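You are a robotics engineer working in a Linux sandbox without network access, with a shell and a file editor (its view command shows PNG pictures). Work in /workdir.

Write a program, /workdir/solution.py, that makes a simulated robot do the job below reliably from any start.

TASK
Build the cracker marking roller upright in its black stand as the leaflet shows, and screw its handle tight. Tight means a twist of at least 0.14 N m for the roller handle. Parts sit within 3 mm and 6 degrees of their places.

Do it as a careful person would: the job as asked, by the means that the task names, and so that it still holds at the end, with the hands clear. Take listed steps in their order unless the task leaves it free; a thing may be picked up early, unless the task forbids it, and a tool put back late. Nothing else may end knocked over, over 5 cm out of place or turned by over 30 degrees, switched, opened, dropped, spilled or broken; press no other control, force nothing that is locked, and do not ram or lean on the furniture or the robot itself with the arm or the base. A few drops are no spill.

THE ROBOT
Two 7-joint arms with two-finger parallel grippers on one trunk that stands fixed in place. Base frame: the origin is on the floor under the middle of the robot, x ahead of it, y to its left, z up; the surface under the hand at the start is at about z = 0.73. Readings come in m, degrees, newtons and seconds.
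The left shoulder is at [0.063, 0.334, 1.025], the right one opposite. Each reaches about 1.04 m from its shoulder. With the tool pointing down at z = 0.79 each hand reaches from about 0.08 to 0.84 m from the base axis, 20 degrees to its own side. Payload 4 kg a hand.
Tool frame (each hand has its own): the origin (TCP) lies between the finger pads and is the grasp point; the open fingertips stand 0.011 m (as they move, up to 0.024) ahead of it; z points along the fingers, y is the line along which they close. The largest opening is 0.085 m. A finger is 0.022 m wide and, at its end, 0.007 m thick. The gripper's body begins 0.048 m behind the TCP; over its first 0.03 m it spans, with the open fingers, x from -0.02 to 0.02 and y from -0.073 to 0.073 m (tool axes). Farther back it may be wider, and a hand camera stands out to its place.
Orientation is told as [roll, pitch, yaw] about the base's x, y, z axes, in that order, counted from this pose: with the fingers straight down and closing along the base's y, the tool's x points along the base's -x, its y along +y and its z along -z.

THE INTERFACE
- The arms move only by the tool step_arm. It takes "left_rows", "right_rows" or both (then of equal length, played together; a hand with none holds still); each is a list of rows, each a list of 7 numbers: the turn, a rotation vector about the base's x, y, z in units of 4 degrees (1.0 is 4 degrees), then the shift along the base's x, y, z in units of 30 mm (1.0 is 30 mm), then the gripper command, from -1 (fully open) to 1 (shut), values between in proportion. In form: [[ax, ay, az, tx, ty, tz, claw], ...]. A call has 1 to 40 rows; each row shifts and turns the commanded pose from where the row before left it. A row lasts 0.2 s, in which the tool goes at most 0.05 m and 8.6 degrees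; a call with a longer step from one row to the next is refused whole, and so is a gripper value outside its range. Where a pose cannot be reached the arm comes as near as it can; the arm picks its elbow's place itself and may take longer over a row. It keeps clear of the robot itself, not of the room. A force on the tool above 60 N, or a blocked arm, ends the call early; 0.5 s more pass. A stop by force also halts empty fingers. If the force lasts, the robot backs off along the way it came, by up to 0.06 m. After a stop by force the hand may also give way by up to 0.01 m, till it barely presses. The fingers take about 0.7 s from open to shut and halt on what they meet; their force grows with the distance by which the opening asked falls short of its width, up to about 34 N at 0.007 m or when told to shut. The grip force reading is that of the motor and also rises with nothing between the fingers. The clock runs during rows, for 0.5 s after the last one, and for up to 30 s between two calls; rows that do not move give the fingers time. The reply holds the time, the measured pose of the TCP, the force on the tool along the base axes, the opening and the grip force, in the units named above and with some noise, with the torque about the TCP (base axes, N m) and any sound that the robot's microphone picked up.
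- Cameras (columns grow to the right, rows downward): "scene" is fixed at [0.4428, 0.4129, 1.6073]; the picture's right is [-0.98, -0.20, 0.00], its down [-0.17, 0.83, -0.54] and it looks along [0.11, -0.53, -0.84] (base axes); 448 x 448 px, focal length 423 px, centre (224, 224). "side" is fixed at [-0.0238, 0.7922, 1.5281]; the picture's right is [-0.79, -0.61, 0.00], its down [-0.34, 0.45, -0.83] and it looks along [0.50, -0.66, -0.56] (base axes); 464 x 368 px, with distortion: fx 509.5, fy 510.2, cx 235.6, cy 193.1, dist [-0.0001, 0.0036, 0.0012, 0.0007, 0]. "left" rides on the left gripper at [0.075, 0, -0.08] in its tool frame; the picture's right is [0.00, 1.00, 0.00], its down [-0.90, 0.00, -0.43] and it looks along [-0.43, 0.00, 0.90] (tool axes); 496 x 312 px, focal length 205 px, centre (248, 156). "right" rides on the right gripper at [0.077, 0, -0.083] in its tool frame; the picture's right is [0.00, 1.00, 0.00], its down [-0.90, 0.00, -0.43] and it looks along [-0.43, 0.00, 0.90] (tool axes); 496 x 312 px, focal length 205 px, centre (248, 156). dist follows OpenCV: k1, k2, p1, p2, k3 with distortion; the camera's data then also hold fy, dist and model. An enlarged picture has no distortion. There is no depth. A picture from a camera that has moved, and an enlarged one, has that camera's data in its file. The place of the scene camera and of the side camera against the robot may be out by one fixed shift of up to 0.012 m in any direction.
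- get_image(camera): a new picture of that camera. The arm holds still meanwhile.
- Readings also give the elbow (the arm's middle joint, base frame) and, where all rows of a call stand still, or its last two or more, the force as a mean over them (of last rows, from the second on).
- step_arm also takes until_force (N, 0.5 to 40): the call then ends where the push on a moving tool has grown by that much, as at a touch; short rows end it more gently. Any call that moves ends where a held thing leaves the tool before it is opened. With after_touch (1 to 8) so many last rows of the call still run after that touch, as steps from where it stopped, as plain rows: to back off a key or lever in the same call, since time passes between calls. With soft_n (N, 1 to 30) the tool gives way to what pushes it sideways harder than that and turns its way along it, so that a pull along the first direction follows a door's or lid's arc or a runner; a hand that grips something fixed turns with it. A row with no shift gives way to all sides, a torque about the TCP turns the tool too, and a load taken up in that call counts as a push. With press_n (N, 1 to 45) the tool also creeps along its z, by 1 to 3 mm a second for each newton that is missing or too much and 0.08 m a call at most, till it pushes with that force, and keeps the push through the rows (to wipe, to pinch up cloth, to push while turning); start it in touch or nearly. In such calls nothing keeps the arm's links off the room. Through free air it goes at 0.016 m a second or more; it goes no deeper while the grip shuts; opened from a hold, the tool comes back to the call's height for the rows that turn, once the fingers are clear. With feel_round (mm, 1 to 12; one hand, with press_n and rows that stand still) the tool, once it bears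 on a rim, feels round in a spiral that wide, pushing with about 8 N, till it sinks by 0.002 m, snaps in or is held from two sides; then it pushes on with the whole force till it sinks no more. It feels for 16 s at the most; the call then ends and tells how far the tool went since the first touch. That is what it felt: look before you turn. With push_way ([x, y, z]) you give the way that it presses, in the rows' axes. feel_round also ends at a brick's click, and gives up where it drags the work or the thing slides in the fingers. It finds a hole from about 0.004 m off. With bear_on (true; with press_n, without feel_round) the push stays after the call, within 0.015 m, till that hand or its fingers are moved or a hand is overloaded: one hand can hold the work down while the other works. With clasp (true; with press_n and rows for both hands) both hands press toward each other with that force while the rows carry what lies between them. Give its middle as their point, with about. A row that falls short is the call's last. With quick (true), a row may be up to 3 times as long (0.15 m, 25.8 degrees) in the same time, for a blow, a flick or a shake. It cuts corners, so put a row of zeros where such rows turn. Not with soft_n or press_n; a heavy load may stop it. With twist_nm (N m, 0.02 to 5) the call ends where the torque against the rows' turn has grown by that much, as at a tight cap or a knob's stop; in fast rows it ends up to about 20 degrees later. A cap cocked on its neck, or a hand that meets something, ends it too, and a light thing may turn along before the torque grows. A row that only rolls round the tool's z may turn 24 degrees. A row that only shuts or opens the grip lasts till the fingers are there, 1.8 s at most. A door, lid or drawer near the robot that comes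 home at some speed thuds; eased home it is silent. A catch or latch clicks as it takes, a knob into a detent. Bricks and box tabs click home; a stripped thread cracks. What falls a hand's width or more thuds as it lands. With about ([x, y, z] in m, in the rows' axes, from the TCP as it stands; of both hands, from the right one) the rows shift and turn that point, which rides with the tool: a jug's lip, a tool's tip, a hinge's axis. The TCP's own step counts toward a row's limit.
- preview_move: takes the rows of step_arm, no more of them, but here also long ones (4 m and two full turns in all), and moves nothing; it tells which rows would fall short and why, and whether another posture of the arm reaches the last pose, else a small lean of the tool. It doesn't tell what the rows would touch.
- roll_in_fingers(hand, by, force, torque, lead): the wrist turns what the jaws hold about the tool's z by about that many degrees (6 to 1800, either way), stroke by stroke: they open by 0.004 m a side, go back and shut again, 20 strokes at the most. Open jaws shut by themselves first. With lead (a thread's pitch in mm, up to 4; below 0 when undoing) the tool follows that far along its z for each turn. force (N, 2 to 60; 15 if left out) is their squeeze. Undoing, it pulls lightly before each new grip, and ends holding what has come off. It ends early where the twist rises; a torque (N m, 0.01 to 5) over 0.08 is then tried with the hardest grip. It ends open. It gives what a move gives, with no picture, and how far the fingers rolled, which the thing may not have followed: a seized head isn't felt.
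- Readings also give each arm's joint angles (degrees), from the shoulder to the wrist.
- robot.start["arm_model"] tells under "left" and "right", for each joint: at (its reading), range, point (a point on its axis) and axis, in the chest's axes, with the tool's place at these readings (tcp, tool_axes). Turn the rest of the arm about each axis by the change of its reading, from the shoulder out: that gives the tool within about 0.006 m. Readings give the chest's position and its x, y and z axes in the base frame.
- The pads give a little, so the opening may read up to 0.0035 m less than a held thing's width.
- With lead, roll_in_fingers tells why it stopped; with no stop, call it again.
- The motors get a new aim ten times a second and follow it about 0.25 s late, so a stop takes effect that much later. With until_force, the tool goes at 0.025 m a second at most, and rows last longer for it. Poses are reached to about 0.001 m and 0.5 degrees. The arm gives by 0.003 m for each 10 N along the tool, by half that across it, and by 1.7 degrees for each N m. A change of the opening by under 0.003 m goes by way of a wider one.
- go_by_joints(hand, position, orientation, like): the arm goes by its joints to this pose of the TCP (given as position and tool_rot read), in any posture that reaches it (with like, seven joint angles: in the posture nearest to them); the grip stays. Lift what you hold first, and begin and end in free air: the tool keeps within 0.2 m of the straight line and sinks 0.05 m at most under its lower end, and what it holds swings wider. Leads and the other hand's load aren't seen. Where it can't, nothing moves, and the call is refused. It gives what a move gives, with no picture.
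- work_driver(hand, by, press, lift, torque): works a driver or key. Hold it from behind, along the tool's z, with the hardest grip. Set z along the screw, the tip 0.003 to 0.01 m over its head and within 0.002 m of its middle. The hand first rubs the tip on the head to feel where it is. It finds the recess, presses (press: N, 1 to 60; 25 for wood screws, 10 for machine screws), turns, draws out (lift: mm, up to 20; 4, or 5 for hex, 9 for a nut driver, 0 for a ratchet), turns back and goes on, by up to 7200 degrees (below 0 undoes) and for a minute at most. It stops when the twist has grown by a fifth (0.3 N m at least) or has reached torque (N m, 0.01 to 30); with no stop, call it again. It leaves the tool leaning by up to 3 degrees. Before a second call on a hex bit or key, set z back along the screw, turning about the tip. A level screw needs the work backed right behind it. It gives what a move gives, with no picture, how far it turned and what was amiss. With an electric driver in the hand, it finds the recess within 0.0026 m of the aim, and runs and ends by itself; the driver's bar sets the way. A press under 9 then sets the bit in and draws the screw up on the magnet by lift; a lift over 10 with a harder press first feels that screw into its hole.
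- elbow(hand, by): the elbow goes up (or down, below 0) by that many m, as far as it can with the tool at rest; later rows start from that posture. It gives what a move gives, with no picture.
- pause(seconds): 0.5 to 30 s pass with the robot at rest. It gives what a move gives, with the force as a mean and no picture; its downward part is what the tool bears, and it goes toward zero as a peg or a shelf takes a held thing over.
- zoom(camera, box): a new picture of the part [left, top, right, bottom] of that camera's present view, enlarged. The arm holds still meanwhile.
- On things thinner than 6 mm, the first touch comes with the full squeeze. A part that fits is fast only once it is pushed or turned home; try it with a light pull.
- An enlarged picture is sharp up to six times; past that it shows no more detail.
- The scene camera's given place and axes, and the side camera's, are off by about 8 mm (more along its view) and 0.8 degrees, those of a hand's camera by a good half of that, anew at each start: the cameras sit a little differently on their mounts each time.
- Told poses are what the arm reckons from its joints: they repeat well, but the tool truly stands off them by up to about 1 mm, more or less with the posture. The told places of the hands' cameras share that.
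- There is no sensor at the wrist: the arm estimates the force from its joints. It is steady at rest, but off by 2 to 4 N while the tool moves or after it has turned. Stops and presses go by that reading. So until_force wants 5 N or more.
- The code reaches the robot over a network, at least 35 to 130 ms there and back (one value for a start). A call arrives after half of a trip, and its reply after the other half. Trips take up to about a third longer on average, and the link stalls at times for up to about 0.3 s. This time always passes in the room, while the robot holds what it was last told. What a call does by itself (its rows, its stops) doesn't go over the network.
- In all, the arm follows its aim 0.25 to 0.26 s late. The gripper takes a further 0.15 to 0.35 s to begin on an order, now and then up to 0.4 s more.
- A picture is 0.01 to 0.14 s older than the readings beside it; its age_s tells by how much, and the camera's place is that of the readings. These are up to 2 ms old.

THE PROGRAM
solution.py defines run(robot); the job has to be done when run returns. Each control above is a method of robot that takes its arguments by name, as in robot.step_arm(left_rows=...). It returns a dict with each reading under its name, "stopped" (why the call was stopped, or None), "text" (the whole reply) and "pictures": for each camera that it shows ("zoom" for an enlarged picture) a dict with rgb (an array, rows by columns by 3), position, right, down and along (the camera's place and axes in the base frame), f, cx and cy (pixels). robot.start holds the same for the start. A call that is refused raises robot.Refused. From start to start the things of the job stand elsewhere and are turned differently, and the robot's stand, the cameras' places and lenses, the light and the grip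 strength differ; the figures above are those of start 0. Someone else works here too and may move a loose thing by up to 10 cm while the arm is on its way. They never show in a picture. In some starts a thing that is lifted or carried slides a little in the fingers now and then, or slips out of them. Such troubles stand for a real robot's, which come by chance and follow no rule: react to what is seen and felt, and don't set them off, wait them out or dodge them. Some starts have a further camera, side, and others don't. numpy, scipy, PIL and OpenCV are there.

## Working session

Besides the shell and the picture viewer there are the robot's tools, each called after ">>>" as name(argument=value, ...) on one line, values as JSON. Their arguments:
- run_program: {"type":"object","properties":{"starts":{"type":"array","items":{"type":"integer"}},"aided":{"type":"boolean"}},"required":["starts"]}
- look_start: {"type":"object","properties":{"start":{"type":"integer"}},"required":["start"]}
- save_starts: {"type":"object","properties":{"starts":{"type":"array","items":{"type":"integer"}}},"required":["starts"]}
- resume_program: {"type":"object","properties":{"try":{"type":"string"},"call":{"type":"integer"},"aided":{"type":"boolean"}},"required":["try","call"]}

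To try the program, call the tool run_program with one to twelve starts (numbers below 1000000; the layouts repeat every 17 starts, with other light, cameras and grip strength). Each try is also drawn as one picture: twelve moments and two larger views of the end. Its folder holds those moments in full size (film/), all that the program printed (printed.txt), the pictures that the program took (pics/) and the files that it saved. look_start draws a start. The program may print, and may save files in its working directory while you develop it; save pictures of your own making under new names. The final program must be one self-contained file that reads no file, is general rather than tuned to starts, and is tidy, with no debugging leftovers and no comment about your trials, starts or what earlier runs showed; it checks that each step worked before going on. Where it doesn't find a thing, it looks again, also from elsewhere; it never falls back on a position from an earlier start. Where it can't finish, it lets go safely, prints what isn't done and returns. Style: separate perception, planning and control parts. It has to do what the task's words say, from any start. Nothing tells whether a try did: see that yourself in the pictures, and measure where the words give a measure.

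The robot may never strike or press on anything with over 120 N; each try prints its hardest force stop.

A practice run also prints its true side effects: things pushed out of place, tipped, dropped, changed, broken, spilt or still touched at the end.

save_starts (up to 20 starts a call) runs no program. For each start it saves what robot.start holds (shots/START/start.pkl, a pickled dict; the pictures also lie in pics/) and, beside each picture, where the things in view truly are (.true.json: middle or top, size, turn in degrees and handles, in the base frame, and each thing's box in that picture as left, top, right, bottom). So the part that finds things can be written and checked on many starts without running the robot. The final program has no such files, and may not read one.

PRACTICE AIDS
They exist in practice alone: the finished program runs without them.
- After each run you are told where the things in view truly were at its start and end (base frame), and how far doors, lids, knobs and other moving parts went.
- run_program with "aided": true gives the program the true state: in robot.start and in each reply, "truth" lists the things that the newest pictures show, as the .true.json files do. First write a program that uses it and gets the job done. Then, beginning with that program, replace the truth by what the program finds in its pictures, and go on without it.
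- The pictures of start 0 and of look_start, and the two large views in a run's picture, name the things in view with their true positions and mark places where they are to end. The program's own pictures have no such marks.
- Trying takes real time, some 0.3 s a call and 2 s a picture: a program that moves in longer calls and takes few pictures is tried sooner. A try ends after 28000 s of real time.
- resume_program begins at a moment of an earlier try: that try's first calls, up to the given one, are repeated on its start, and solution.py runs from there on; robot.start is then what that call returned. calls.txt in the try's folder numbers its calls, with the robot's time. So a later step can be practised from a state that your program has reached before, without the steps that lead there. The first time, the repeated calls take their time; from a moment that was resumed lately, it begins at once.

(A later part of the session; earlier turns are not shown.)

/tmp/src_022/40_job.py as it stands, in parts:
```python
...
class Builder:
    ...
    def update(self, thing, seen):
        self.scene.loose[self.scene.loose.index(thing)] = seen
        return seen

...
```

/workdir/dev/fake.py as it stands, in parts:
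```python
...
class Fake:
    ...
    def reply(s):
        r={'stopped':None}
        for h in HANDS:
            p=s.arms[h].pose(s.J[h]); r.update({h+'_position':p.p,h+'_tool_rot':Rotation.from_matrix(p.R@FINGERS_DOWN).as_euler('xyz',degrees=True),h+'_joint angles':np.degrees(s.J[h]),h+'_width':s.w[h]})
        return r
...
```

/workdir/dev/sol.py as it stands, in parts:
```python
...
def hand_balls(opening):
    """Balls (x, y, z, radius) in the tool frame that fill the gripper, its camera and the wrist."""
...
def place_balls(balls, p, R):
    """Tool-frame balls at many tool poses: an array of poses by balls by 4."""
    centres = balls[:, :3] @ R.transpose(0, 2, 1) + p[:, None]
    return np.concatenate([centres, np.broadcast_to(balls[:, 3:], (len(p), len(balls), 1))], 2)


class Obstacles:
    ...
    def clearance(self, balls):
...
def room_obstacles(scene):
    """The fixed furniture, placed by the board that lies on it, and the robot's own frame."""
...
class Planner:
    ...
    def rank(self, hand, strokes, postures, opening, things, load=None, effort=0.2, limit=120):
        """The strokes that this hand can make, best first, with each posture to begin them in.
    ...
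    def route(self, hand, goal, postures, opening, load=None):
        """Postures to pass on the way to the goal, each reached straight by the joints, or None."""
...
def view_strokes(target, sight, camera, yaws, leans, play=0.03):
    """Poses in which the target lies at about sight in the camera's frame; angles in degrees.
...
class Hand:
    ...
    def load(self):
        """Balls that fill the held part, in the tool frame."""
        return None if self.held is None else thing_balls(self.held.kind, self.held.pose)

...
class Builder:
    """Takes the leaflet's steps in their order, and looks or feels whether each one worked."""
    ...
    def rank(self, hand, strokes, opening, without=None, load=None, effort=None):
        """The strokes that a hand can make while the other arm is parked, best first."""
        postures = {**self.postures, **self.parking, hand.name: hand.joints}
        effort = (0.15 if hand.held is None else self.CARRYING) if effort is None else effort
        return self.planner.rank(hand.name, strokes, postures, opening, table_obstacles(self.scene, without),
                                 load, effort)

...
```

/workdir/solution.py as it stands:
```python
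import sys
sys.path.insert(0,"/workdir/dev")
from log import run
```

```bash
cd /workdir; cat src/40_job.py
```

```text
# ======================================================================================
# The job
# ======================================================================================

class Builder:
    """Takes the leaflet's steps in their order, and looks or feels whether each one worked."""

    ATTEMPTS = 7
    CARRYING = 0.6    # the cost of a radian of the way with a part in the hand
    PADS_BOX, SURVEY_BOX = (0.26, 0.56, 0.74, 0.93), (1 / 6, 0, 5 / 6, 2 / 3)    # shares of the view
    SOFT_GRIP = grip_width("handle") - 0.0025
    FORCED_APART = grip_width("handle") + 0.0024    # which takes a twist of about 0.4 N m
    TIGHT = 0.22    # N m as felt; well over the 0.14 asked for, since the reading wavers

    def __init__(self, robot):
        self.robot, self.scene = robot, Scene()
        self.planner = Planner(robot.start, self.scene)
        readings = dict(robot.start)
        self.hands = {name: Hand(robot, name, readings) for name in HANDS}
        self.parking = {}    # the posture in which each arm waits

    # ---- Getting about ----

    @property
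    def postures(self):
        return {name: hand.joints for name, hand in self.hands.items()}

    def rank(self, hand, strokes, opening, without=None, load=None, effort=None):
        """The strokes that a hand can make while the other arm is parked, best first."""
        postures = {**self.postures, **self.parking, hand.name: hand.joints}
        effort = (0.15 if hand.held is None else self.CARRYING) if effort is None else effort
        return self.planner.rank(hand.name, strokes, postures, opening, table_obstacles(self.scene, without),
                                 load, effort)

    def follow_route(self, hand, strokes):
        """Go to the beginning of the best stroke to which there is a free route; gives that stroke."""
        arm = self.planner.arms[hand.name]
        for stroke in strokes[:6]:
            route = self.planner.route(hand.name, stroke.joints, self.postures, hand.opening, hand.load)
            if route is None:
                continue
            try:
                for posture in route:
                    for leg in self.planner.legs(hand.name, hand.joints, posture):
                        hand.go_by_joints(arm.pose(leg), leg)
            except Refusal:
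                continue
            hand.reach(stroke.poses[0])
            return stroke
        raise Trouble(f"there is no free way for the {hand.name} arm")

    def park(self, hand):
        if hand.name not in self.parking or np.abs(hand.joints - self.parking[hand.name]).max() > 5 * DEG:
            strokes = self.planner.rank(hand.name, parking_strokes(hand.name), self.postures, hand.opening,
                                        table_obstacles(self.scene), hand.load)
            self.follow_route(hand, strokes)
            self.parking[hand.name] = hand.joints

    def travel(self, hand, strokes):
        """Park the other arm, then go to the beginning of the best stroke; gives that stroke."""
        for other in self.hands.values():
            if other is not hand:
                self.park(other)
        return self.follow_route(hand, strokes)

    def go_and_view(self, hand, target, sight, yaws, leans, play):
        strokes = view_strokes(target, sight, hand.camera, yaws, leans, play)
        self.travel(hand, self.rank(hand, strokes, hand.opening, load=hand.load))

    # ---- Looking ----

    def board_from_afar(self):
        """Roughly where the board's middle is, by the fixed camera; else a place ahead of the robot."""
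        height, width, _ = self.robot.start["pictures"]["scene"]["rgb"].shape
        raw = self.robot.zoom(camera="scene", box=[0, 0, width, height])["pictures"]["zoom"]
        board = find_board([Picture(raw, Camera(raw, Pose(np.zeros(3))), np.zeros(3))])
        return AHEAD if board is None else board.pose.p

    def look_over_board(self, middle):
        """Two pictures, turned against each other, from each hand over its half; also of its pads."""
        views, pads = {name: [] for name in HANDS}, {name: [] for name in HANDS}
        for (name, hand), side in zip(self.hands.items(), (1, -1)):
            size = np.tile(hand.camera.size, 2)
            for shift, yaws in (((0.035, side * 0.2, 0), (180, 168, 192)),
                                ((0.01, side * 0.19, 0), 180 + side * np.array([90, -90, 65, -65]))):
                self.go_and_view(hand, middle + shift, (0, -0.1, 0.44), yaws, (25, 18), 0.03)
                if self.scene.board is None:
                    pads[name].append(hand.look(size * self.PADS_BOX, past_hand=False))
                views[name].append(hand.look(size * self.SURVEY_BOX))
        return views, pads

    def calibrate_cameras(self, views, pads):
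        """Find the board, and with its help where the hands' cameras truly sit."""
        pictures = sum(views.values(), [])
        for name, hand in self.hands.items():
            if not calibrate(hand.camera, pads[name], hand.opening):
                raise Trouble(f"the {name} camera does not show its pads")
        for _ in range(2):
            board = find_board(pictures)
            if board is None:
                raise Trouble("the board is not to be seen")
            for name, hand in self.hands.items():
                calibrate(hand.camera, pads[name], hand.opening, board, views[name])
        self.scene.board = find_board(pictures)

    def survey(self):
        """Find the stand and the loose parts; look again from elsewhere while some are missing."""
        wanted = STEPS[len(self.scene.mounted):]
        for again in range(3):
            first = self.scene.board is None
            middle = self.board_from_afar() if first else self.scene.board.pose.p
            stray = self.planner.random.uniform(-0.05, 0.05, 3) * (1, 1, 0.5) * (again > 0)
            views, pads = self.look_over_board(middle + stray)
            if first:
                self.calibrate_cameras(views, pads)
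            read_survey(self.scene, sum(views.values(), []), wanted)
            if len(self.scene.loose) == len(wanted):
                break

    def look_closely(self, hand, thing):
        """The loose part as the hand above it sees it."""
        picture = hand.look_at(thing.pose.p, 0.08 if thing.kind == "axle" else 0.055)
        seen = see_again(thing, picture, self.scene)
        if seen is None:
            raise Trouble(f"the {thing.kind} is no longer where it was")
        if seen.kind == "handle":
            seen = with_hole_found(seen, picture)
        self.scene.loose[self.scene.loose.index(thing)] = seen
        return seen

    def find_hole(self, handle):
        """Look at an end of the lying handle to tell which one has the hole."""
        bearing = np.degrees(np.arctan2(handle.pose.axis[1], handle.pose.axis[0]))
        yaws = bearing + np.array([0, 180, 25, -25, 205, 155])
        options = []
        for hand in self.hands.values():
            strokes = view_strokes(handle.pose.p, (0, 0, 0.21), hand.camera, yaws, (-20, 65, -30, 75), 0.015)
            options += self.rank(hand, strokes, hand.opening)[:4]
        hand, strokes = self.best_hand(options, "see the handle's end")
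        self.travel(hand, strokes)
        return self.look_closely(hand, handle)

    def look_into_hand(self, hand):
        part = hand.held
        places = hand.pose.apply(part.pose.apply(np.outer((0, 0.05 * (part.kind == "axle")), EZ)))
        seen = see_held(part, hand.look_at(places, np.hypot(*part.half[1:]) + 0.012, past_load=False))
        if seen is None:
            raise Trouble(f"the {part.kind} is not to be seen between the fingers")
        hand.held = seen

    def look_at_seat(self, hand):
        """Look at the stand and the rod's tip; gives whether they are where they were."""
        scene = self.scene
        top = scene.on_rod(ROD_LENGTH) if scene.mounted else scene.stand.pose.p
        if see_seat(scene, hand.look_at([scene.stand.pose.p, top], (0.085, 0.015))):
            return True
        stand = find_stand(scene, [hand.look((0, 0, *hand.camera.size))])
        if stand is None:
            raise Trouble("the stand is no longer where it was")
        scene.place_stand(stand)
        return False

    def shows_in_place(self, hand, kind, place, from_here=True):
        """Whether a part is to be seen in its place in the stand, if need be from other sides."""
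        for yaws in (None, (180, 150, 210, 120, 240), (90, 270, 60, 300, 135, 225))[not from_here:]:
            if yaws is not None:
                self.go_and_view(hand, place, (0, 0, 0.26), yaws, (55, -5), 0.02)
            if is_in_place(kind, Pose(place, self.scene.axle.R), hand.look_at(place, 0.05)):
                return True
        return False

    # ---- Choosing ----

    def best_hand(self, options, purpose):
        """The hand with the best of these ranked strokes, and its own strokes."""
        if not options:
            raise Trouble(f"neither hand can {purpose}")
        options = sorted(options, key=lambda stroke: stroke.cost)
        return self.hands[options[0].hand], [stroke for stroke in options if stroke.hand == options[0].hand]

    def rank_mounts(self, hand, kind, hold, effort=None):
        return self.rank(hand, mount_strokes(kind, hold, self.scene), open_width(kind), effort=effort)

    def rank_set_downs(self, hand, kind, hold, spots, without=None, effort=None):
        strokes = set_down_strokes(kind, hold, spots, self.scene)
        return self.rank(hand, strokes, open_width(gripped(kind, hold)), without, thing_balls(kind, hold), effort)

    def rank_grasps(self, things, grips, onward):
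        """Grasps of any of these parts after which the hand can go on, as {stroke: part}.

        onward(hand, grip) lists the strokes with which it can, and their cost is added in.
        """
        strokes, grasps = {thing: grasp_strokes(thing, grips, self.scene) for thing in things}, {}
        grips = {stroke.grip for thing in things for stroke in strokes[thing]}
        for hand in self.hands.values():
            following = {grip: onward(hand, grip)[:60] for grip in grips}
            for thing, between in product(things, (things[0].kind, "rod")):
                useful = [stroke for stroke in strokes[thing]
                          if following[stroke.grip] and gripped(thing.kind, stroke.hold) == between]
                for stroke in self.rank(hand, useful, open_width(between), thing):
                    stroke.cost += min(then.cost + self.CARRYING * joint_way(stroke.joints, then.joints)
                                       for then in following[stroke.grip])
                    grasps[stroke] = thing
        return grasps

    def grasps_to_mount(self, things):
        kind = things[0].kind
        return self.rank_grasps(things, MOUNT_GRIPS[kind], lambda hand, grip: self.rank_mounts(
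            hand, kind, hand_on_part(kind, grip).inverse(), effort=0))

    def grasps_to_set_down(self, thing, spots):
        kind = thing.kind
        return self.rank_grasps([thing], CARRY_GRIPS[kind], lambda hand, grip: self.rank_set_downs(
            hand, kind, hand_on_part(kind, grip).inverse(), spots, thing, effort=0))

    # ---- Handling ----

    def pick_up(self, grasps):
        """Lift a part by the best of these grasps; gives the hand, or None if it has to be planned anew."""
        hand, strokes = self.best_hand(list(grasps), "grasp the part")
        kind = grasps[strokes[0]].kind
        hand.open_for(kind, strokes[0].hold)
        planned = self.travel(hand, strokes)
        hand.open_for(kind, planned.hold)
        before = grasps[planned]
        thing = self.look_closely(hand, before)
        stroke = min(grasp_strokes(thing, {planned.grip: 0}, self.scene), default=None,
                     key=lambda stroke: stroke.poses[0].gap(hand.pose)[1])
        if stroke is None or stroke.poses[0].gap(hand.pose)[1] > 20 * DEG or not is_free(stroke, thing, self.scene):
            return None
        hover, grasp = stroke.poses
        hand.reach(hover, within=0.001)
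        try:
            if hand.feel(grasp) > 0.003:
                raise Trouble(f"the fingers met something on their way down to the {kind}")
            hand.grip(replace(thing, pose=stroke.hold.shifted(hand.pose.local(grasp.p) * (1, 0, 1))))
            self.scene.loose.remove(thing)
        except Trouble:
            hand.open_for(kind, stroke.hold)
            raise
        finally:
            hand.move(hover)
        if kind in DISCS:
            self.look_into_hand(hand)
        return hand

    def set_down(self, hand, spots=None):
        kind = hand.held.kind
        spots = spots or free_spots(self.scene)
        stroke = self.travel(hand, self.rank_set_downs(hand, kind, hand.held.pose, spots))
        hover, down = stroke.poses
        hand.feel(down.shifted(-0.004 * EZ))
        self.scene.loose.append(replace(hand.held, pose=self.scene.settled(kind, hand.pose @ hand.held.pose)))
        hand.open_for(kind, hand.held.pose)
        hand.reach(hover)

    def move_aside(self, things):
        """Bring the first of these parts that can be grasped to a roomy spot."""
        for thing in things:
            spots = free_spots(self.scene)
            grasps = self.grasps_to_set_down(thing, spots)
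            if grasps:
                hand = self.pick_up(grasps)
                if hand is not None:
                    self.set_down(hand, spots)
                return
        raise Trouble(f"neither hand can grasp the {things[0].kind}")

    def fetch(self, kind):
        """Take a part in such a way that it can be mounted, moving it or its neighbours first if need be."""
        for _ in range(8):
            things = [thing for thing in self.scene.loose if thing.kind == kind]
            if not things:
                raise Trouble(f"no {kind} is to be seen")
            if kind == "handle" and not things[0].hole_known and abs(things[0].pose.axis[2]) < 0.7:
                things = [self.find_hole(things[0])]
            grasps = self.grasps_to_mount(things)
            if grasps:
                hand = self.pick_up(grasps)
                if hand is not None:
                    return hand
            else:
                self.move_aside(things + neighbours(things, self.scene))
        raise Trouble(f"the {kind} could not be taken so that it can be mounted")

    def gauge(self, hand, level_with_tip):
        """Touch the rod's tip beside the handle's hole, to learn how far the handle hangs out of the fingers."""
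        aside = level_with_tip.shifted(0.008 * level_with_tip.R[:, 1])
        hand.reach(aside.shifted(ABOVE_SEAT * EZ))
        is_felt = hand.feel(aside.shifted(-0.01 * EZ)) > 0.003
        early = hand.pose.p[2] - aside.p[2]
        hand.reach(aside.shifted((max(early, 0) + 0.01) * EZ))
        if not is_felt:
            raise Trouble("the rod's tip is not to be felt under the handle")
        hand.held = replace(hand.held, pose=hand.held.pose.shifted(-early * hand.pose.R[2]))

    def lower_into_place(self, hand):
        """Lower the held part into the socket or down the rod; gives whether it went in."""
        kind, scene = hand.held.kind, self.scene
        meets, home = seat_of(kind, scene)

        def tool(place):
            return tool_for(kind, hand.held.pose, place, hand.pose.R, scene)

        hand.reach(tool(meets + ABOVE_SEAT * EZ))
        self.look_into_hand(hand)
        if kind == "handle":
            self.gauge(hand, tool(meets))
        hand.reach(tool(meets + 0.012 * EZ))
        # How far beyond its seat a part is aimed, and between which heights above it it may stop.
        beyond, low, high = {"axle": (0.002, -1, 0.007), "handle": (0.007, -0.004, 0.005)}.get(kind, (-0.001, -1, 0.007))
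        for shift in probing_shifts(kind):
            above = tool(meets + shift + 0.005 * EZ)
            hand.reach(above, 0.03, within=0.0004)
            try:
                height = hand.feel(tool(home + shift / 2 - beyond * EZ)) - beyond
            except Trouble:
                if hand.held is not None:
                    raise
                return True
            if low < height < high:
                return True
            hand.reach(above, 0.04)
            if height < meets[2] - home[2] - 0.006:
                break
        hand.reach(tool(meets + ABOVE_SEAT * EZ))
        return False

    def offer(self, hand):
        """Bring the held part down to its seat; if it does not go in, look anew from another side."""
        kind, tried = hand.held.kind, []
        for _ in range(3):
            strokes = self.rank_mounts(hand, kind, hand.held.pose)
            strokes.sort(key=lambda stroke: stroke.cost + sum(stroke.poses[0].gap(pose)[1] < 25 * DEG for pose in tried))
            tried.append(self.travel(hand, strokes).poses[0])
            if self.look_at_seat(hand) and self.lower_into_place(hand):
                return
        raise Trouble(f"the {kind} did not go in as it was held")

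    def felt_twist(self, hand):
        """The twist that the gripped handle bears: how much torque goes when the fingers open."""
        gripped = hand.torque_at_rest()
        hand.set_opening(open_width("handle"))
        return gripped - hand.torque_at_rest()

    def screw_tight(self, hand):
        """Turn the handle, which rests on the thread, in quarter turns until it is tight; gives the twist.

        The fingers hold softly, so that the square handle forces them apart once it is seated.
        """
        middle, to_seat = self.scene.on_rod(ROD_LENGTH), HANDLE_TURNS * 2 * np.pi
        start, turned = hand.pose.shifted(0.001 * EZ), 0
        hand.held = None

        def tool(angle):
            sunk = THREAD_PITCH * min(turned, to_seat) / (2 * np.pi)
            return start.turned(turn(-angle * EZ), middle).shifted(-sunk * EZ)

        while turned < 1.5 * to_seat:
            hand.set_opening(self.SOFT_GRIP)
            if hand.opening < self.SOFT_GRIP + 0.001:
                raise Trouble("the handle is not between the fingers")
            angle = 0
            while angle < SCREW_STROKE - 2 * DEG:
                step = np.clip(to_seat - 30 * DEG - turned, 4 * DEG, 45 * DEG)
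                hand.move(tool(min(angle + step, SCREW_STROKE)), twist_nm=0.45)
                gained = -turn_between(tool(angle).R, hand.pose.R)[2]
                angle, turned = angle + gained, turned + max(gained, 1 * DEG)
                if hand.opening > self.FORCED_APART:
                    twist = self.felt_twist(hand)
                    if twist > self.TIGHT:
                        return twist
                    hand.set_opening(self.SOFT_GRIP)
                if turned > 1.5 * to_seat:
                    break
            hand.set_opening(open_width("handle"))
            hand.follow([tool(back) for back in np.linspace(angle, 0, 16)[1:]])
        raise Trouble("the handle turns without getting tight")

    # ---- The steps ----

    def is_on_already(self, kind):
        """Whether a part that does not lie about is to be seen in its place."""
        lying = sum(thing.kind == kind for thing in self.scene.loose)
        if kind == "handle" or lying == STEPS[len(self.scene.mounted):].count(kind):
            return False
        _, place = seat_of(kind, self.scene)
        hand = self.hands["left" if place[1] > 0 else "right"]
        return self.shows_in_place(hand, kind, place, from_here=False)

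    def mount(self, kind):
        if self.is_on_already(kind):
            self.scene.mounted.append(kind)
            return
        hand = self.fetch(kind)
        self.offer(hand)
        _, place = seat_of(kind, self.scene)
        self.scene.mounted.append(kind)
        try:
            try:
                if kind == "handle":
                    print(f"The handle bears a twist of {self.screw_tight(hand):.2f} N m.")
                    place = place - HANDLE_TURNS * THREAD_PITCH * EZ
            finally:
                hand.set_opening(open_width(kind))
                hand.move(withdrawn(hand.pose))
            if not self.shows_in_place(hand, kind, place):
                raise Trouble(f"the {kind} is not to be seen in its place")
        except Trouble:
            self.scene.mounted.pop()
            raise

    def put_away(self, hand):
        """Set down whatever the hand holds: on a free spot, or if there is no way to one, right below."""
        for _ in range(2):
            try:
                if hand.held is not None:
                    self.set_down(hand)
            except Trouble as trouble:
                print(f"While setting a part down: {trouble}.")
        if hand.held is not None:
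            hand.feel(hand.pose.shifted((TABLE_Z - hand.pose.p[2]) * EZ))
            hand.open_for(hand.held.kind, hand.held.pose)
            hand.move(withdrawn(hand.pose))

    def build(self):
        """Mount the parts in their order; after a trouble, look over everything and try again."""
        attempts, is_current = 0, False
        while len(self.scene.mounted) < len(STEPS) and attempts < self.ATTEMPTS:
            kind = STEPS[len(self.scene.mounted)]
            try:
                if not is_current:
                    for hand in self.hands.values():
                        self.put_away(hand)
                    self.survey()
                self.mount(kind)
                attempts, is_current = 0, True
                print(f"Step {len(self.scene.mounted)}: the {kind} is in place.")
            except Trouble as trouble:
                attempts, is_current = attempts + 1, False
                print(f"With the {kind}: {trouble}.")

    def finish(self):
        """Put down whatever is held and take both hands clear."""
        for hand in sorted(self.hands.values(), key=lambda hand: hand.held is None):
            try:
                self.put_away(hand)
                self.park(hand)
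            except Trouble as trouble:
                print(f"While clearing the {hand.name} hand: {trouble}.")


def run(robot):
    builder = Builder(robot)
    builder.build()
    builder.finish()
    missing = STEPS[len(builder.scene.mounted):]
    print(f"Not done; still to be mounted: {', '.join(missing)}." if missing else "The roller is built.")
```

```bash
cd /workdir; cat dev/fake.py; cat dev/o.py; cat dev/log.py; cat runs/025_start48/printed.txt | head -30; head -40 runs/025_start48/log.txt; cat runs/025_start48/calls.txt | head -30
```

```text
"""planning-only dry run on the true layouts: python3 dev/fake.py seed layouts..."""
exec(open('/workdir/dev/o.py').read())
NAME={'roller stand':'stand','roller axle':'axle','roller handle':'handle','grey prep board':'board'}
def truth(s):
    out={}
    for n in (s,s+17,s+34):
      for f in glob.glob('/workdir/shots/%d/pics/*.true.json'%n):
        for t in json.load(open(f))['things']:
            if 'size' in t and (n==s or t['name']=='leaflet'): out[(t['name'],tuple(t['centre']))]=dict(t,kind=NAME.get(t['name'],t['name']))
    return list(out.values())
def fill(scene,s,rng):
    T=truth(s); g=lambda k:[t for t in T if t['kind']==k]
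    scene.board=Thing('board',upright(g('board')[0]['centre']))
    t=g('stand')[0]; scene.place_stand(upright(t['centre'],t['yaw']*DEG))
    if g('leaflet'):
        t=g('leaflet')[0]; scene.leaflet=upright([*t['centre'][:2],TABLE_Z],(t['yaw']+90)*DEG).nudged([-0.0965,0,0,0,0,0])
    else: scene.leaflet=upright([scene.board.pose.p[0]+0.26,scene.board.pose.p[1],TABLE_Z],0)
    for t in T:
        k=t['kind']; p=np.array(t['centre'])
        if k=='axle': pose=Pose(p+(0,0.07,0),turn(90*DEG*EX))
        elif k=='handle': pose=upright(p,t['yaw']*DEG) if t['tilt']<45 else Pose(p,turn(-10*DEG*EZ)@turn(90*DEG*EY))
        elif k in DISCS:
            l=scene.board.pose.local(p)[:2]; a=np.argmax(np.abs(l)-scene.board.half[:2]); d=np.eye(3)[a]*np.sign(l[a])
            pose=Pose(p,turn(np.cross(EZ,d)*t['tilt']*DEG))
        else: continue
        scene.loose.append(Thing(k,scene.settled(k,pose),True))
    if rng is not None:
        for t in scene.loose:
            if rng.random()<0.4:
                for _ in range(50):
                    a=rng.uniform(0,7); p=t.pose.p+rng.uniform(0.03,0.1)*np.array([np.cos(a),np.sin(a),0])
                    R=np.eye(3) if t.kind in DISCS else turn(rng.normal()*0.3*EZ)@t.pose.R
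                    q=scene.settled(t.kind,Pose(p,R)); z=scene.surface_z(q.apply(hull_points(t.kind)))
                    if np.ptp(z)==0 and p[0]>scene.board.pose.p[0]-0.17 and table_obstacles(scene,t).clearance(thing_balls(t.kind,q))>0.002: t.pose=q; break
class Fake:
    class Refused(Exception): pass
    def __init__(s,n):
        s.start=pickle.load(open('/workdir/shots/%d/start.pkl'%n,'rb')); s.arms={h:ArmModel(s.start,h) for h in HANDS}
        s.J={h:np.radians(s.start[h+'_joint angles']) for h in HANDS}; s.w={h:0.085 for h in HANDS}; s.legs=0
    def reply(s):
        r={'stopped':None}
        for h in HANDS:
            p=s.arms[h].pose(s.J[h]); r.update({h+'_position':p.p,h+'_tool_rot':Rotation.from_matrix(p.R@FINGERS_DOWN).as_euler('xyz',degrees=True),h+'_joint angles':np.degrees(s.J[h]),h+'_width':s.w[h]})
        return r
    def go_by_joints(s,hand,like,**k):
        s.J[hand]=np.radians(like); s.legs+=1; return s.reply()
    def step_arm(s,**k):
        for h in HANDS:
            if h+'_rows' in k:
                p=s.arms[h].pose(s.J[h])
                for r in k[h+'_rows']:
                    p=Pose(p.p+0.03*np.array(r[3:6]),turn(4*DEG*np.array(r[:3]))@p.R); s.J[h]=s.arms[h].solve(p.p[None],p.R[None],s.J[h][None],4)[0][0]
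                    if r[6]<1: s.w[h]=(1-r[6])/2*0.085
        return s.reply()
def dry(n,seed):
    rob=Fake(n); b=Builder(rob); out=[]; fill(b.scene,n,np.random.default_rng(seed*100+n) if seed else None)
    n0=len(b.scene.loose)
    b.survey=lambda:[b.park(h) for h in b.hands.values()]; b.look_closely=lambda h,t:t; b.look_into_hand=lambda h:None; b.look_at_seat=lambda h:True; b.shows_in_place=lambda *a,**k:not k; b.gauge=lambda *a:None; b.screw_tight=lambda h:0.3
    for h in b.hands.values():
        def grip(part,h=h):
            rob.w[h.name]=grip_width(gripped(part.kind,part.pose)); Hand.grip(h,part)
        h.grip=grip; h.feel=lambda goal,h=h:Hand.feel(h,goal)+(0.007 if h.held and h.held.kind=="handle" else 0)
    fr=b.follow_route
    def follow(hand,strokes):
        l=rob.legs; s=fr(hand,strokes)
        if s.grip: out.append('%s%d%s'%(hand.name[0],s.grip.lean,'+%d'%(s.grip.along*1000) if s.grip.along else ''))
        elif s.hold: out[-1]+=':%d'%(rob.legs-l)
        return s
    b.follow_route=follow
    sd=b.set_down
    def setd(hand,spots=None):
        k=hand.held.kind; sd(hand,spots); out[-1]+='(SET %s)'%k[:7]
    b.set_down=setd
    sol.print=lambda s:out.append('!!'+s) if not s.startswith(('Step','The handle')) else None
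    t=time.time(); b.ATTEMPTS=2; b.build(); b.finish()
    print(n,seed,n0,'OK' if len(b.scene.mounted)==11 else 'FAIL',' '.join(out),'%.0fs'%(time.time()-t),flush=True)
    return b
if __name__=='__main__':
    for n in sys.argv[2:]: dry(int(n),int(sys.argv[1]))
"""offline helpers on a run's ov/*.pkl"""
import sys,glob,pickle,time,json,os
sys.path.insert(0,'/workdir/dev')
import sol
from sol import *
import importlib.util
np.set_printoptions(precision=4,suppress=True,linewidth=200)
def fat(x):
    if isinstance(x,Picture):
        if x.log is None:
            c=x.colour; x.rgb=x.rgb.astype(np.float32); x.log=np.log(x.rgb+10); x.colour=(x.log@x.TO_COLOUR.T).astype(np.float32); x.colour+=c-x.colour[0,0]
            x.hidden_beyond=x.hidden_beyond.astype(np.float32)
    elif isinstance(x,(list,tuple)): [fat(v) for v in x]
    elif isinstance(x,dict): [fat(v) for v in x.values()]
    return x
def ld(f): return fat(pickle.load(open(f,'rb')))
def ov(run,pat='*'): return sorted(glob.glob('/workdir/runs/%s*/ov/%s.pkl'%(run,pat)))
def mm(v): return np.round(np.asarray(v)*1000,1)
def draw(pic,items,scale=1,text=None):
    im=cv2.resize(pic.rgb[...,::-1].astype(np.uint8),None,fx=scale,fy=scale,interpolation=cv2.INTER_CUBIC)
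    for shape,pose in items:
        sp=pic.eye.inverse()@pose; P,T,Wt=edges_in_view(shape,sp); seen=sp.apply(P)
        for (u,v),ok in zip((pic.pixels(seen)+0.5)*scale-0.5,pic.shows(seen)):
            if abs(u)<5000 and abs(v)<5000: cv2.circle(im,(int(u*8),int(v*8)),7,(255,0,255) if ok else (255,255,0),-1,cv2.LINE_AA,3)
    if text: cv2.putText(im,text,(3,14),0,0.45,(0,255,255),1)
    return im
def mont(ims,cols,out='/tmp/m.png'):
    H=max(i.shape[0] for i in ims);W=max(i.shape[1] for i in ims)
    g=np.zeros(((len(ims)+cols-1)//cols*H,cols*W,3),np.uint8)
    for k,i in enumerate(ims):
        r,c=divmod(k,cols); g[r*H:r*H+i.shape[0],c*W:c*W+i.shape[1]]=i
    cv2.imwrite(out,g)
"""dev wrapper: logs calls and fits; solution.py imports this"""
import sys,os,time,pickle,traceback,builtins,copy as _c
import numpy as np, cv2
import sol
from sol import *
np.set_printoptions(precision=4,suppress=True,linewidth=250)
L=None; N=[0]; T0=time.time(); SEEN=[0]
def log(*a): print(*a,file=L,flush=True)
def mm(v): return np.round(np.asarray(v)*1000,1)
def slim(x):
    if isinstance(x,Picture):
        y=_c.copy(x); y.rgb=x.rgb.astype(np.uint8); y.log=None; y.colour=x.colour[0,0].copy(); y._directions={}; y.hidden_beyond=x.hidden_beyond.astype(np.float16); y.camera=_c.copy(x.camera); return y
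    if isinstance(x,(list,tuple)): return type(x)(slim(v) for v in x)
    if isinstance(x,dict): return {k:slim(v) for k,v in x.items()}
    return _c.deepcopy(x) if isinstance(x,(Scene,Thing)) else x
def draw(pic,items,scale=1):
    im=cv2.resize(pic.rgb[...,::-1].astype(np.uint8),None,fx=scale,fy=scale,interpolation=cv2.INTER_CUBIC)
    for shape,pose in items:
        sp=pic.eye.inverse()@pose; P,T,Wt=edges_in_view(shape,sp); seen=sp.apply(P)
        for (u,v),ok in zip((pic.pixels(seen)+0.5)*scale-0.5,pic.shows(seen)):
            if abs(u)<5000 and abs(v)<5000: cv2.circle(im,(int(u*8),int(v*8)),7,(255,0,255) if ok else (255,255,0),-1,cv2.LINE_AA,3)
    return im
SC=[]
def wrap(name,after):
    f=getattr(sol,name)
    def g(*a,**k):
        SEEN[0]+=1; tag='%03d_%s'%(SEEN[0],name); pickle.dump(slim(a),open('ov/%s.pkl'%tag,'wb')); del SC[:]
        r=f(*a,**k); after(tag,r,*a); return r
    setattr(sol,name,g)
_bf=sol.best_fit
def bf(*a,**k):
    r=_bf(*a,**k); SC.append(round(float(r[0]),2)); return r
sol.best_fit=bf
def save(tag,ims): cv2.imwrite('ov/%s.jpg'%tag,np.hstack(ims),[1,92])
def tl(p): return round(np.degrees(angle_between(p.axis,EZ)))
def a_survey(tag,r,scene,pics,wanted):
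    log('#',tag,len(scene.loose),'of',len(wanted),'board',scene.board.pose.p,'stand',scene.stand.pose.p,'leaflet',scene.leaflet and scene.leaflet.p)
    for t in scene.loose: log('#    ',t.kind,t.pose.p,tl(t.pose))
    save(tag,[draw(p,[(SHAPES[x.kind],x.pose) for x in scene.loose+[scene.stand,scene.board]]) for p in pics])
def a_again(tag,r,thing,pic,scene):
    log('#',tag,thing.kind,SC,r and (r.pose.p,'moved',mm(r.pose.p-thing.pose.p),'tilt',tl(thing.pose),tl(r.pose))); save(tag,[draw(pic,[(SHAPES[thing.kind],(r or thing).pose)])])
def a_held(tag,r,part,pic):
    log('#',tag,part.kind,SC,r and ('moved',mm(r.pose.p-part.pose.p),'turned',np.degrees(np.cross(part.pose.axis,r.pose.axis)).round(1))); save(tag,[draw(pic.in_tool_frame(),[(SHAPES[part.kind],(r or part).pose)])])
def a_seat(tag,r,scene,pic):
    log('#',tag,r,SC,'stand',scene.stand.pose.p,'axle',mm(scene.axle.p-scene.stand.pose.p),'tip',scene.on_rod(0.14),mm(scene.on_rod(0.14)-scene.stand.pose.p)[:2])
    save(tag,[draw(pic,[(block_shape,scene.stand.pose),(stack_shape(scene),scene.axle)] if scene.mounted else [(stand_shape,scene.stand.pose)])])
def a_place(tag,r,kind,pose,pic):
    log('#',tag,kind,r,SC); save(tag,[draw(pic,[(top_shape(kind),pose)])])
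def a_hole(tag,r,h,pic): log('#',tag,h.pose.axis,r.pose.axis)
for n,a in (('read_survey',a_survey),('see_again',a_again),('see_held',a_held),('see_seat',a_seat),('is_in_place',a_place),('with_hole_found',a_hole)): wrap(n,a)
def method(cls,name,show):
    f=getattr(cls,name)
    def g(self,*a,**k):
        t=time.process_time(); r=f(self,*a,**k); s=show(self,r,*a)
        if s is not None: log('>',name,s,'cpu %.0f'%(time.process_time()-t))
        return r
    setattr(cls,name,g)
def st(s): return '%s cost %.1f lean %s at %s z %s J %s'%(s.hand,s.cost,s.grip and tuple(s.grip),s.poses[0].p.round(3),s.poses[0].axis.round(2),np.degrees(s.joints).round().astype(int))
method(Builder,'follow_route',lambda b,r,*a:st(r))
method(Builder,'rank_grasps',lambda b,r,*a:[(s.hand[0],*s.grip,round(float(s.cost),1)) for s in sorted(r,key=lambda s:s.cost)[:5]])
method(Builder,'felt_twist',lambda b,r,*a:round(r,2))
method(Hand,'feel',lambda h,r,*a:'left %.1f'%(r*1000))
_cc=Builder.calibrate_cameras
def cc(b,views,pads):
    pickle.dump(slim((views,pads)),open('ov/calib.pkl','wb')); _cc(b,views,pads)
    for h in b.hands.values(): log('# calib',h.name,mm(h.camera.mount.p-h.camera.told_mount.p),np.degrees(turn_between(h.camera.told_mount.R,h.camera.mount.R)).round(2))
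Builder.calibrate_cameras=cc
class Proxy:
    def __init__(s,robot): s.robot=robot; s.start=robot.start; s.Refused=robot.Refused; s.last=dict(robot.start)
    def __getattr__(s,name):
        def call(**k):
            try: r=getattr(s.robot,name)(**k)
            except s.Refused as e: log('REFUSED',name,e); raise
            N[0]+=1; h=k.get('hand') or k.get('camera') or ('left' if 'left_rows' in k else 'right')
            if name=='zoom':
                if h in HANDS:
                    R=Rotation.from_euler('xyz',s.last[h+'_tool_rot'],degrees=True).as_matrix()@FINGERS_DOWN
                    m=Pose(np.array(s.last[h+'_position']),R).inverse()@told_eye(r['pictures']['zoom'])
                    log(N[0],'zoom',h,k['box'],'mount',mm(m.p),np.degrees(Rotation.from_matrix(m.R).as_euler('xyz')).round(2),r.get(h+'_position'))
                return r
            s.last.update(r); rows=k.get(h+'_rows')
            extra=[x for x in r if (' ' in x and 'mean force' not in x and x.split(' ')[0] not in('chest','left_joint','right_joint','stops','left','right','stopped','hardest')) or 'sound' in x or 'heard' in x]
            log(N[0],'t%.0f/%.0f'%(r['t'],time.time()-T0),h[0],name[:4],'' if rows is None else 'n%d d%s c%.2f'%(len(rows),mm(np.sum(rows,0)[3:6]*0.03),rows[0][6]),{a:b for a,b in k.items() if a in('until_force','twist_nm','press_n','soft_n','feel_round')} or '',
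                r[h+'_position'],'w',r[h+'_width'],'F',r[h+'_wrist_force'],'Tz',r[h+'_torque'][2],('STOP '+r['stopped'][:110]) if r['stopped'] else '',[(x,r[x]) for x in extra] or '',
                ('J',np.round(r[h+'_joint angles']).astype(int).tolist()) if rows is None else '')
            return r
        return call
def run(robot,main=None):
    global L
    os.makedirs('ov',exist_ok=True); L=open('log.txt','w'); notes=[]
    def pr(*a):
        s=' '.join(map(str,a)); log('!!',s)
        if not s.startswith('Step'): notes.append(s[:110])
    sol.print=pr
    try: (main or sol.run)(Proxy(robot))
    except Exception: log(traceback.format_exc()); notes.append(traceback.format_exc()[-400:])
    print(' | '.join(notes[:3]+notes[3:][-3:]),'real %.0f'%(time.time()-T0))
With the axle: there is no free way for the right arm. | With the axle: there is no free way for the right arm. | With the axle: there is no free way for the right arm. | With the axle: there is no free way for the right arm. | With the axle: there is no free way for the right arm. | Not done; still to be mounted: axle, guide ring, short spacer, marking wheel, long spacer, marking wheel, long real 274
2 t8/14 r go_b   [0.3019, -0.3555, 1.0002] w 0.0853 F [-0.3, 0.9, -4.3] Tz -0.18   ('J', [-1, -2, -31, 126, 31, 68, 28])
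3 t12/18 r go_b   [0.42, -0.4298, 1.0002] w 0.0853 F [1.6, -0.4, -2.7] Tz -0.06   ('J', [-20, 0, -10, 119, 10, 42, -26])
4 t13/19 r step n3 d[ 0.  -0.2 -0.2] c-1.00  [0.4199, -0.4297, 0.9999] w 0.0853 F [1.8, 0.1, -2.4] Tz 0.06   
> follow_route right cost -1.4 lean None at [ 0.42 -0.43  1.  ] z [ 0.3  -0.17 -0.94] J [-13   0  -3 120  10  42 -26] cpu 0
5 t24/30 l go_b   [0.2819, 0.0908, 1.0676] w 0.0853 F [1.5, 1.9, -0.2] Tz -0.07   ('J', [55, -6, -12, 113, 24, 65, -76])
6 t26/32 l step n3 d[ 0.2  0.  -0.3] c-1.00  [0.2824, 0.091, 1.0668] w 0.0853 F [1.4, 1.8, -0.7] Tz -0.09   
> follow_route left cost 0.4 lean None at [0.282 0.091 1.067] z [ 0.42 -0.   -0.91] J [ 56  -6 -11 113  24  64 -76] cpu 0
7 zoom left [128, 174, 367, 290] mount [ 77.3   0.1 -83.6] [-25.48  -0.02  90.03] None
8 zoom left [82, 0, 413, 208] mount [ 77.3   0.1 -83.6] [-25.48  -0.02  90.03] None
9 t36/44 l go_b   [0.3873, 0.2109, 1.0673] w 0.0853 F [-0.6, -0.8, -1.5] Tz -0.08   ('J', [7, 4, 10, 104, -26, 75, 100])
10 t37/46 l step n3 d[-0.1 -0.1  0. ] c-1.00  [0.3873, 0.2109, 1.0672] w 0.0853 F [0.4, -0.8, -1.4] Tz -0.17   
> follow_route left cost 0.5 lean None at [0.387 0.211 1.067] z [-0.   -0.42 -0.91] J [  5   4   8 104 -26  75 100] cpu 0
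11 zoom left [128, 174, 367, 290] mount [ 77.1   0.  -83.7] [-25.45  -0.06  90.03] None
12 zoom left [82, 0, 413, 208] mount [ 77.1   0.  -83.6] [-25.45  -0.06  90.03] None
13 t41/56 l go_b   [0.3396, 0.5004, 1.0] w 0.0853 F [2.7, 0.6, -1.8] Tz 0.01   ('J', [-24, 6, 9, 110, -1, 65, 63])
14 t42/57 l step n3 d[ 0.4 -0.4  0. ] c-1.00  [0.3404, 0.4993, 1.0001] w 0.0853 F [2.4, 1.4, -1.6] Tz -0.02   
> follow_route left cost -2.5 lean None at [0.34 0.5  1.  ] z [ 0.  0. -1.] J [-25   6   7 109  -1  65  62] cpu 0
!! With the axle: there is no free way for the right arm.
16 t50/71 l go_b   [0.2821, 0.0908, 1.068] w 0.0853 F [2.3, 1.8, -1.0] Tz -0.29   ('J', [55, -6, -12, 113, 24, 64, -77])
17 t52/72 l step n3 d[-0.   0.1 -0.7] c-1.00  [0.2821, 0.0909, 1.067] w 0.0853 F [1.7, 1.2, -0.8] Tz -0.14   
> follow_route left cost 0.3 lean None at [0.282 0.091 1.067] z [ 0.42 -0.   -0.91] J [ 56  -6 -11 113  24  64 -76] cpu 0
18 zoom left [128, 174, 367, 290] mount [ 77.3   0.2 -83.7] [-25.41  -0.    90.04] None
19 zoom left [82, 0, 413, 208] mount [ 77.3   0.2 -83.7] [-25.41  -0.    90.04] None
20 t62/87 l go_b   [0.3872, 0.2108, 1.0671] w 0.0853 F [-0.4, 0.4, -0.8] Tz -0.13   ('J', [8, 4, 10, 104, -26, 75, 100])
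21 t63/88 l step n3 d[0.  0.1 0.2] c-1.00  [0.3871, 0.2108, 1.0671] w 0.0853 F [-0.2, 0.7, -0.6] Tz -0.14   
> follow_route left cost 0.5 lean None at [0.387 0.211 1.067] z [-0.   -0.42 -0.91] J [  5   4   8 104 -26  75 100] cpu 0
22 zoom left [128, 174, 367, 290] mount [ 77.3  -0.2 -84. ] [-25.47   0.    90.03] None
23 zoom left [82, 0, 413, 208] mount [ 77.3  -0.2 -84. ] [-25.47   0.    90.03] None
24 t67/98 l go_b   [0.34, 0.5, 0.9995] w 0.0853 F [1.5, 0.8, -0.7] Tz 0.09   ('J', [-22, 6, 11, 110, -1, 65, 63])
25 t68/99 l step n3 d[0.  0.  0.5] c-1.00  [0.3398, 0.5001, 1.0008] w 0.0853 F [1.4, 1.2, -1.0] Tz -0.1   
> follow_route left cost -2.5 lean None at [0.34 0.5  1.  ] z [ 0.  0. -1.] J [-25   6   7 109  -1  65  62] cpu 0
!! With the axle: there is no free way for the right arm.
27 t77/114 l go_b   [0.2819, 0.0906, 1.0674] w 0.0853 F [2.1, 1.7, -1.6] Tz -0.24   ('J', [51, -6, -16, 113, 24, 64, -76])
28 t78/115 l step n3 d[ 0.2  0.3 -0.1] c-1.00  [0.2821, 0.0908, 1.0674] w 0.0853 F [2.3, 1.8, -1.8] Tz -0.16   
> follow_route left cost 0.3 lean None at [0.282 0.091 1.067] z [ 0.42 -0.   -0.91] J [ 56  -6 -11 113  24  64 -76] cpu 0
29 zoom left [128, 174, 367, 290] mount [ 77.3   0.1 -83.7] [-25.5   -0.01  90.05] None
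30 zoom left [82, 0, 413, 208] mount [ 77.3   0.1 -83.7] [-25.5   -0.01  90.06] None
31 t88/129 l go_b   [0.3872, 0.2113, 1.0673] w 0.0853 F [1.1, -0.8, -1.7] Tz -0.2   ('J', [7, 4, 10, 104, -27, 75, 100])
32 t90/131 l step n3 d[ 0.  -0.4  0. ] c-1.00  [0.387, 0.2104, 1.0673] w 0.0853 F [1.8, -0.1, -1.4] Tz -0.31   
> follow_route left cost 0.5 lean None at [0.387 0.211 1.067] z [-0.   -0.42 -0.91] J [  5   4   8 104 -26  75 100] cpu 0
1 0.1 s zoom
2 8.1 s go_by_joints
3 11.6 s go_by_joints
4 12.8 s step_arm
5 24.3 s go_by_joints
6 25.5 s step_arm
7 25.6 s zoom
8 25.7 s zoom
9 35.9 s go_by_joints
10 37.1 s step_arm
11 37.2 s zoom
12 37.3 s zoom
13 40.7 s go_by_joints
14 41.9 s step_arm
15 42.0 s zoom
16 50.5 s go_by_joints
17 51.7 s step_arm
18 51.8 s zoom
19 51.9 s zoom
20 62.1 s go_by_joints
21 63.3 s step_arm
22 63.4 s zoom
23 63.5 s zoom
24 66.9 s go_by_joints
25 68.1 s step_arm
26 68.2 s zoom
27 76.8 s go_by_joints
28 78.0 s step_arm
29 78.1 s zoom
30 78.2 s zoom
```

```bash
cd /workdir; cat > /tmp/s48.py <<'E'
exec(open('/workdir/dev/fake.py').read().split("def dry")[0])
rob=Fake(48); b=Builder(rob)
rob.J['left']=np.radians([-25,6,7,109,-1,65,62]); rob.J['right']=np.radians([-20,0,-10,119,10,42,-26])
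b.hands['left'].readings.update(rob.reply()); b.parking=dict(rob.J)
h=b.hands['right']
for mid in ([0.383,-0.115,0.735],):
  for shift,yaws in (((0.035,-0.2,0),(180,168,192)),((0.01,-0.19,0),180-np.array([90,-90,65,-65]))):
    st=view_strokes(np.array(mid)+shift,(0,-0.1,0.44),h.camera,yaws,(25,18),0.03)
    print(st[0].poses[0].p, len(st))
    r=b.rank(h,st,0.085); print(len(r))
    p=np.array([s.poses[0].p for s in st]); R=np.array([s.poses[0].R for s in st])
    arm=b.planner.arms['right']
    wr=np.linalg.norm(p-0.31*R[:,:,2]-arm.points[1],axis=1); print('wrist',wr.min(),wr.max(), arm.points[1])
    room=room_obstacles(b.scene); print('room',np.sort(room.clearance(place_balls(hand_balls(0.06),p,R)))[[0,-1]])
    for s in r[:6]: print(s.cost,s.poses[0].p,np.degrees(s.joints), b.planner.route('right',s.joints,b.postures,0.085))
E
python3 /tmp/s48.py; for s in $(seq 0 16); do python3 - <<E
import json,glob
for f in glob.glob('/workdir/shots/$s/pics/*scene.true.json'):
    for t in json.load(open(f))['things']:
        if 'board' in t['name']: print($s,t['centre'],t.get('yaw'))
E
done
```

```text
[ 0.2569 -0.346   1.0382] 162
0
wrist 0.3026051411595084 0.4441285460278122 [ 0.0569 -0.3344  1.0248]
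room [0.0279 0.1718]
[ 0.362  -0.2039  1.0382] 216
284
wrist 0.3963053204077136 0.6018330455007376 [ 0.0569 -0.3344  1.0248]
room [-0.1399  0.2115]
0.5412908478677163 [ 0.392  -0.1739  1.0682] [  51.6811   18.5321   15.4767   85.7432   15.0471   91.5759 -127.959 ] [array([ 0.902 ,  0.3234,  0.2701,  1.4965,  0.2626,  1.5983, -2.2333])]
0.5851135207925954 [ 0.392  -0.1739  1.0682] [  68.7749   20.8521   40.5563   86.3777    8.3873   89.8839 -119.6179] [array([ 1.2003,  0.3639,  0.7078,  1.5076,  0.1464,  1.5688, -2.0877])]
0.6820511152616051 [ 0.392  -0.2155  1.0817] [  29.08     11.7168   -3.7901   89.4755   15.8156   88.909  -124.5906] [array([ 0.5075,  0.2045, -0.0661,  1.5616,  0.276 ,  1.5518, -2.1745])]
0.7310740696478883 [ 0.3367 -0.1866  1.0682] [  42.6926    6.1573   -7.6469  101.3957   23.3827   84.3581 -120.1784] [array([ 0.7451,  0.1075, -0.1335,  1.7697,  0.4081,  1.4723, -2.0975])]
0.7787950080399517 [ 0.392  -0.2155  1.0817] [  63.5776   12.8857   40.044    90.6331    8.2004   86.8515 -114.7292] [array([ 1.1096,  0.2249,  0.6989,  1.5818,  0.1431,  1.5158, -2.0024])]
0.8234083830783533 [ 0.3367 -0.1866  1.0682] [  16.9583    8.397   -37.2847  100.6506   26.7051   86.3342 -124.5146] [array([ 0.296 ,  0.1466, -0.6507,  1.7567,  0.4661,  1.5068, -2.1732])]
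0 [0.58, -0.06, 0.735] -90.0
1 [0.48, -0.11, 0.735] -90.0
2 [0.478, -0.059, 0.735] -90.0
3 [0.58, -0.06, 0.735] -90.0
4 [0.53, -0.11, 0.735] -90.0
5 [0.582, -0.048, 0.735] -90.0
6 [0.43, -0.16, 0.735] -90.0
7 [0.571, -0.065, 0.735] -91.0
8 [0.575, -0.105, 0.735] -92.0
9 [0.478, -0.175, 0.735] -91.0
10 [0.48, -0.06, 0.735] -90.0
11 [0.48, -0.11, 0.735] -90.0
12 [0.48, -0.06, 0.735] -90.0
13 [0.53, -0.16, 0.735] -90.0
14 [0.383, -0.115, 0.735] -91.0
15 [0.58, -0.06, 0.735] -90.0
16 [0.43, -0.11, 0.735] -90.0
```

```bash
cd /workdir; ls runs/025_start34/ov | head -80 | tr '\n' ' '; ls runs/025_start34/ runs/025_start34/pics | head -30 | tr '\n' ' '; cat /tmp/r1.py; ls runs/02[25]*/ov/*read_survey.pkl | wc -l; du -sh runs; df -h /workdir | tail -1
```

```text
001_read_survey.jpg 001_read_survey.pkl 002_see_again.jpg 002_see_again.pkl 003_see_seat.jpg 003_see_seat.pkl 004_see_held.jpg 004_see_held.pkl 005_is_in_place.jpg 005_is_in_place.pkl 006_see_again.jpg 006_see_again.pkl 007_see_held.jpg 007_see_held.pkl 008_see_seat.jpg 008_see_seat.pkl 009_see_held.jpg 009_see_held.pkl 010_is_in_place.jpg 010_is_in_place.pkl 011_see_again.jpg 011_see_again.pkl 012_read_survey.jpg 012_read_survey.pkl 013_read_survey.jpg 013_read_survey.pkl 014_read_survey.jpg 014_read_survey.pkl 015_see_again.jpg 015_see_again.pkl 016_see_held.jpg 016_see_held.pkl 017_see_seat.jpg 017_see_seat.pkl 018_see_held.jpg 018_see_held.pkl 019_is_in_place.jpg 019_is_in_place.pkl 020_see_again.jpg 020_see_again.pkl 021_see_held.jpg 021_see_held.pkl 022_see_seat.jpg 022_see_seat.pkl 023_see_held.jpg 023_see_held.pkl 024_is_in_place.jpg 024_is_in_place.pkl 025_is_in_place.jpg 025_is_in_place.pkl 026_is_in_place.jpg 026_is_in_place.pkl 027_see_again.jpg 027_see_again.pkl 028_see_held.jpg 028_see_held.pkl 029_see_seat.jpg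 029_see_seat.pkl 030_see_held.jpg 030_see_held.pkl 031_is_in_place.jpg 031_is_in_place.pkl 032_see_again.jpg 032_see_again.pkl 033_see_held.jpg 033_see_held.pkl 034_see_seat.jpg 034_see_seat.pkl 035_see_held.jpg 035_see_held.pkl 036_is_in_place.jpg 036_is_in_place.pkl 037_is_in_place.jpg 037_is_in_place.pkl 038_is_in_place.jpg 038_is_in_place.pkl 039_read_survey.jpg 039_read_survey.pkl 040_see_again.jpg 040_see_again.pkl runs/025_start34/: calls.txt film film.png log.txt ov pics printed.txt solution.py  runs/025_start34/pics: 000_left.json 000_left.png 000_right.json 000_right.png 000_scene.json 000_scene.png 000_side.json 000_side.png 001_zoom.json 001_zoom.png 009_zoom.json 009_zoom.png 010_zoom.json 010_zoom.png 014_zoom.json 014_zoom.png 015_zoom.json 015_zoom.png 021_zoom.json exec(open('dev/o.py').read())
import re
mode=sys.argv[1]
for s in (0,7,19,10,22,1,3,8,11,14,15,16):
    F=[f for f in ov('022_start%d'%s) if '/022_start%d/'%s in f]
    if mode=='survey':
        f=[f for f in F if 'read_survey' in f][0]; scene,pics,wanted=ld(f); read_survey(scene,pics,wanted)
        L=open(os.path.dirname(f)+'/../log.txt').read().split('read_survey')[1].split('\n')[1:12]
        old={l[6:].split('[')[0].strip():np.array(l.split('[')[1].split(']')[0].split(),float) for l in L if l.startswith('#    ')}
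        print(s,len(scene.loose),[(t.kind,mm(t.pose.p-old[t.kind]).tolist(),round(np.degrees(t.tilt))) for t in scene.loose if t.kind not in DISCS],flush=True)
    else:
        o=[];pos=[];neg=[];k=0
        for f in F:
            if 'see_seat' in f:
                scene,pic=ld(f); r=see_seat(scene,pic)
                if not r: o.append(f[-16:-13])
            if 'is_in_place' in f:
                kind,pose,pic=ld(f); pos.append(int(is_in_place(kind,pose,pic)))
                if pos[-1] and k<9:
                    nk=STEPS[k+1]; neg.append(int(is_in_place(nk,pose.shifted((HALF_SIZE[kind][2]+HALF_SIZE[nk][2])*EZ),pic)))
                k+=pos[-1]
        print(s,'seat fails',o,'pos',''.join(map(str,pos)),'neg',''.join(map(str,neg)),flush=True)
56
2.4G	runs
/dev/vda        252G  4.3G   77G   6% /
```

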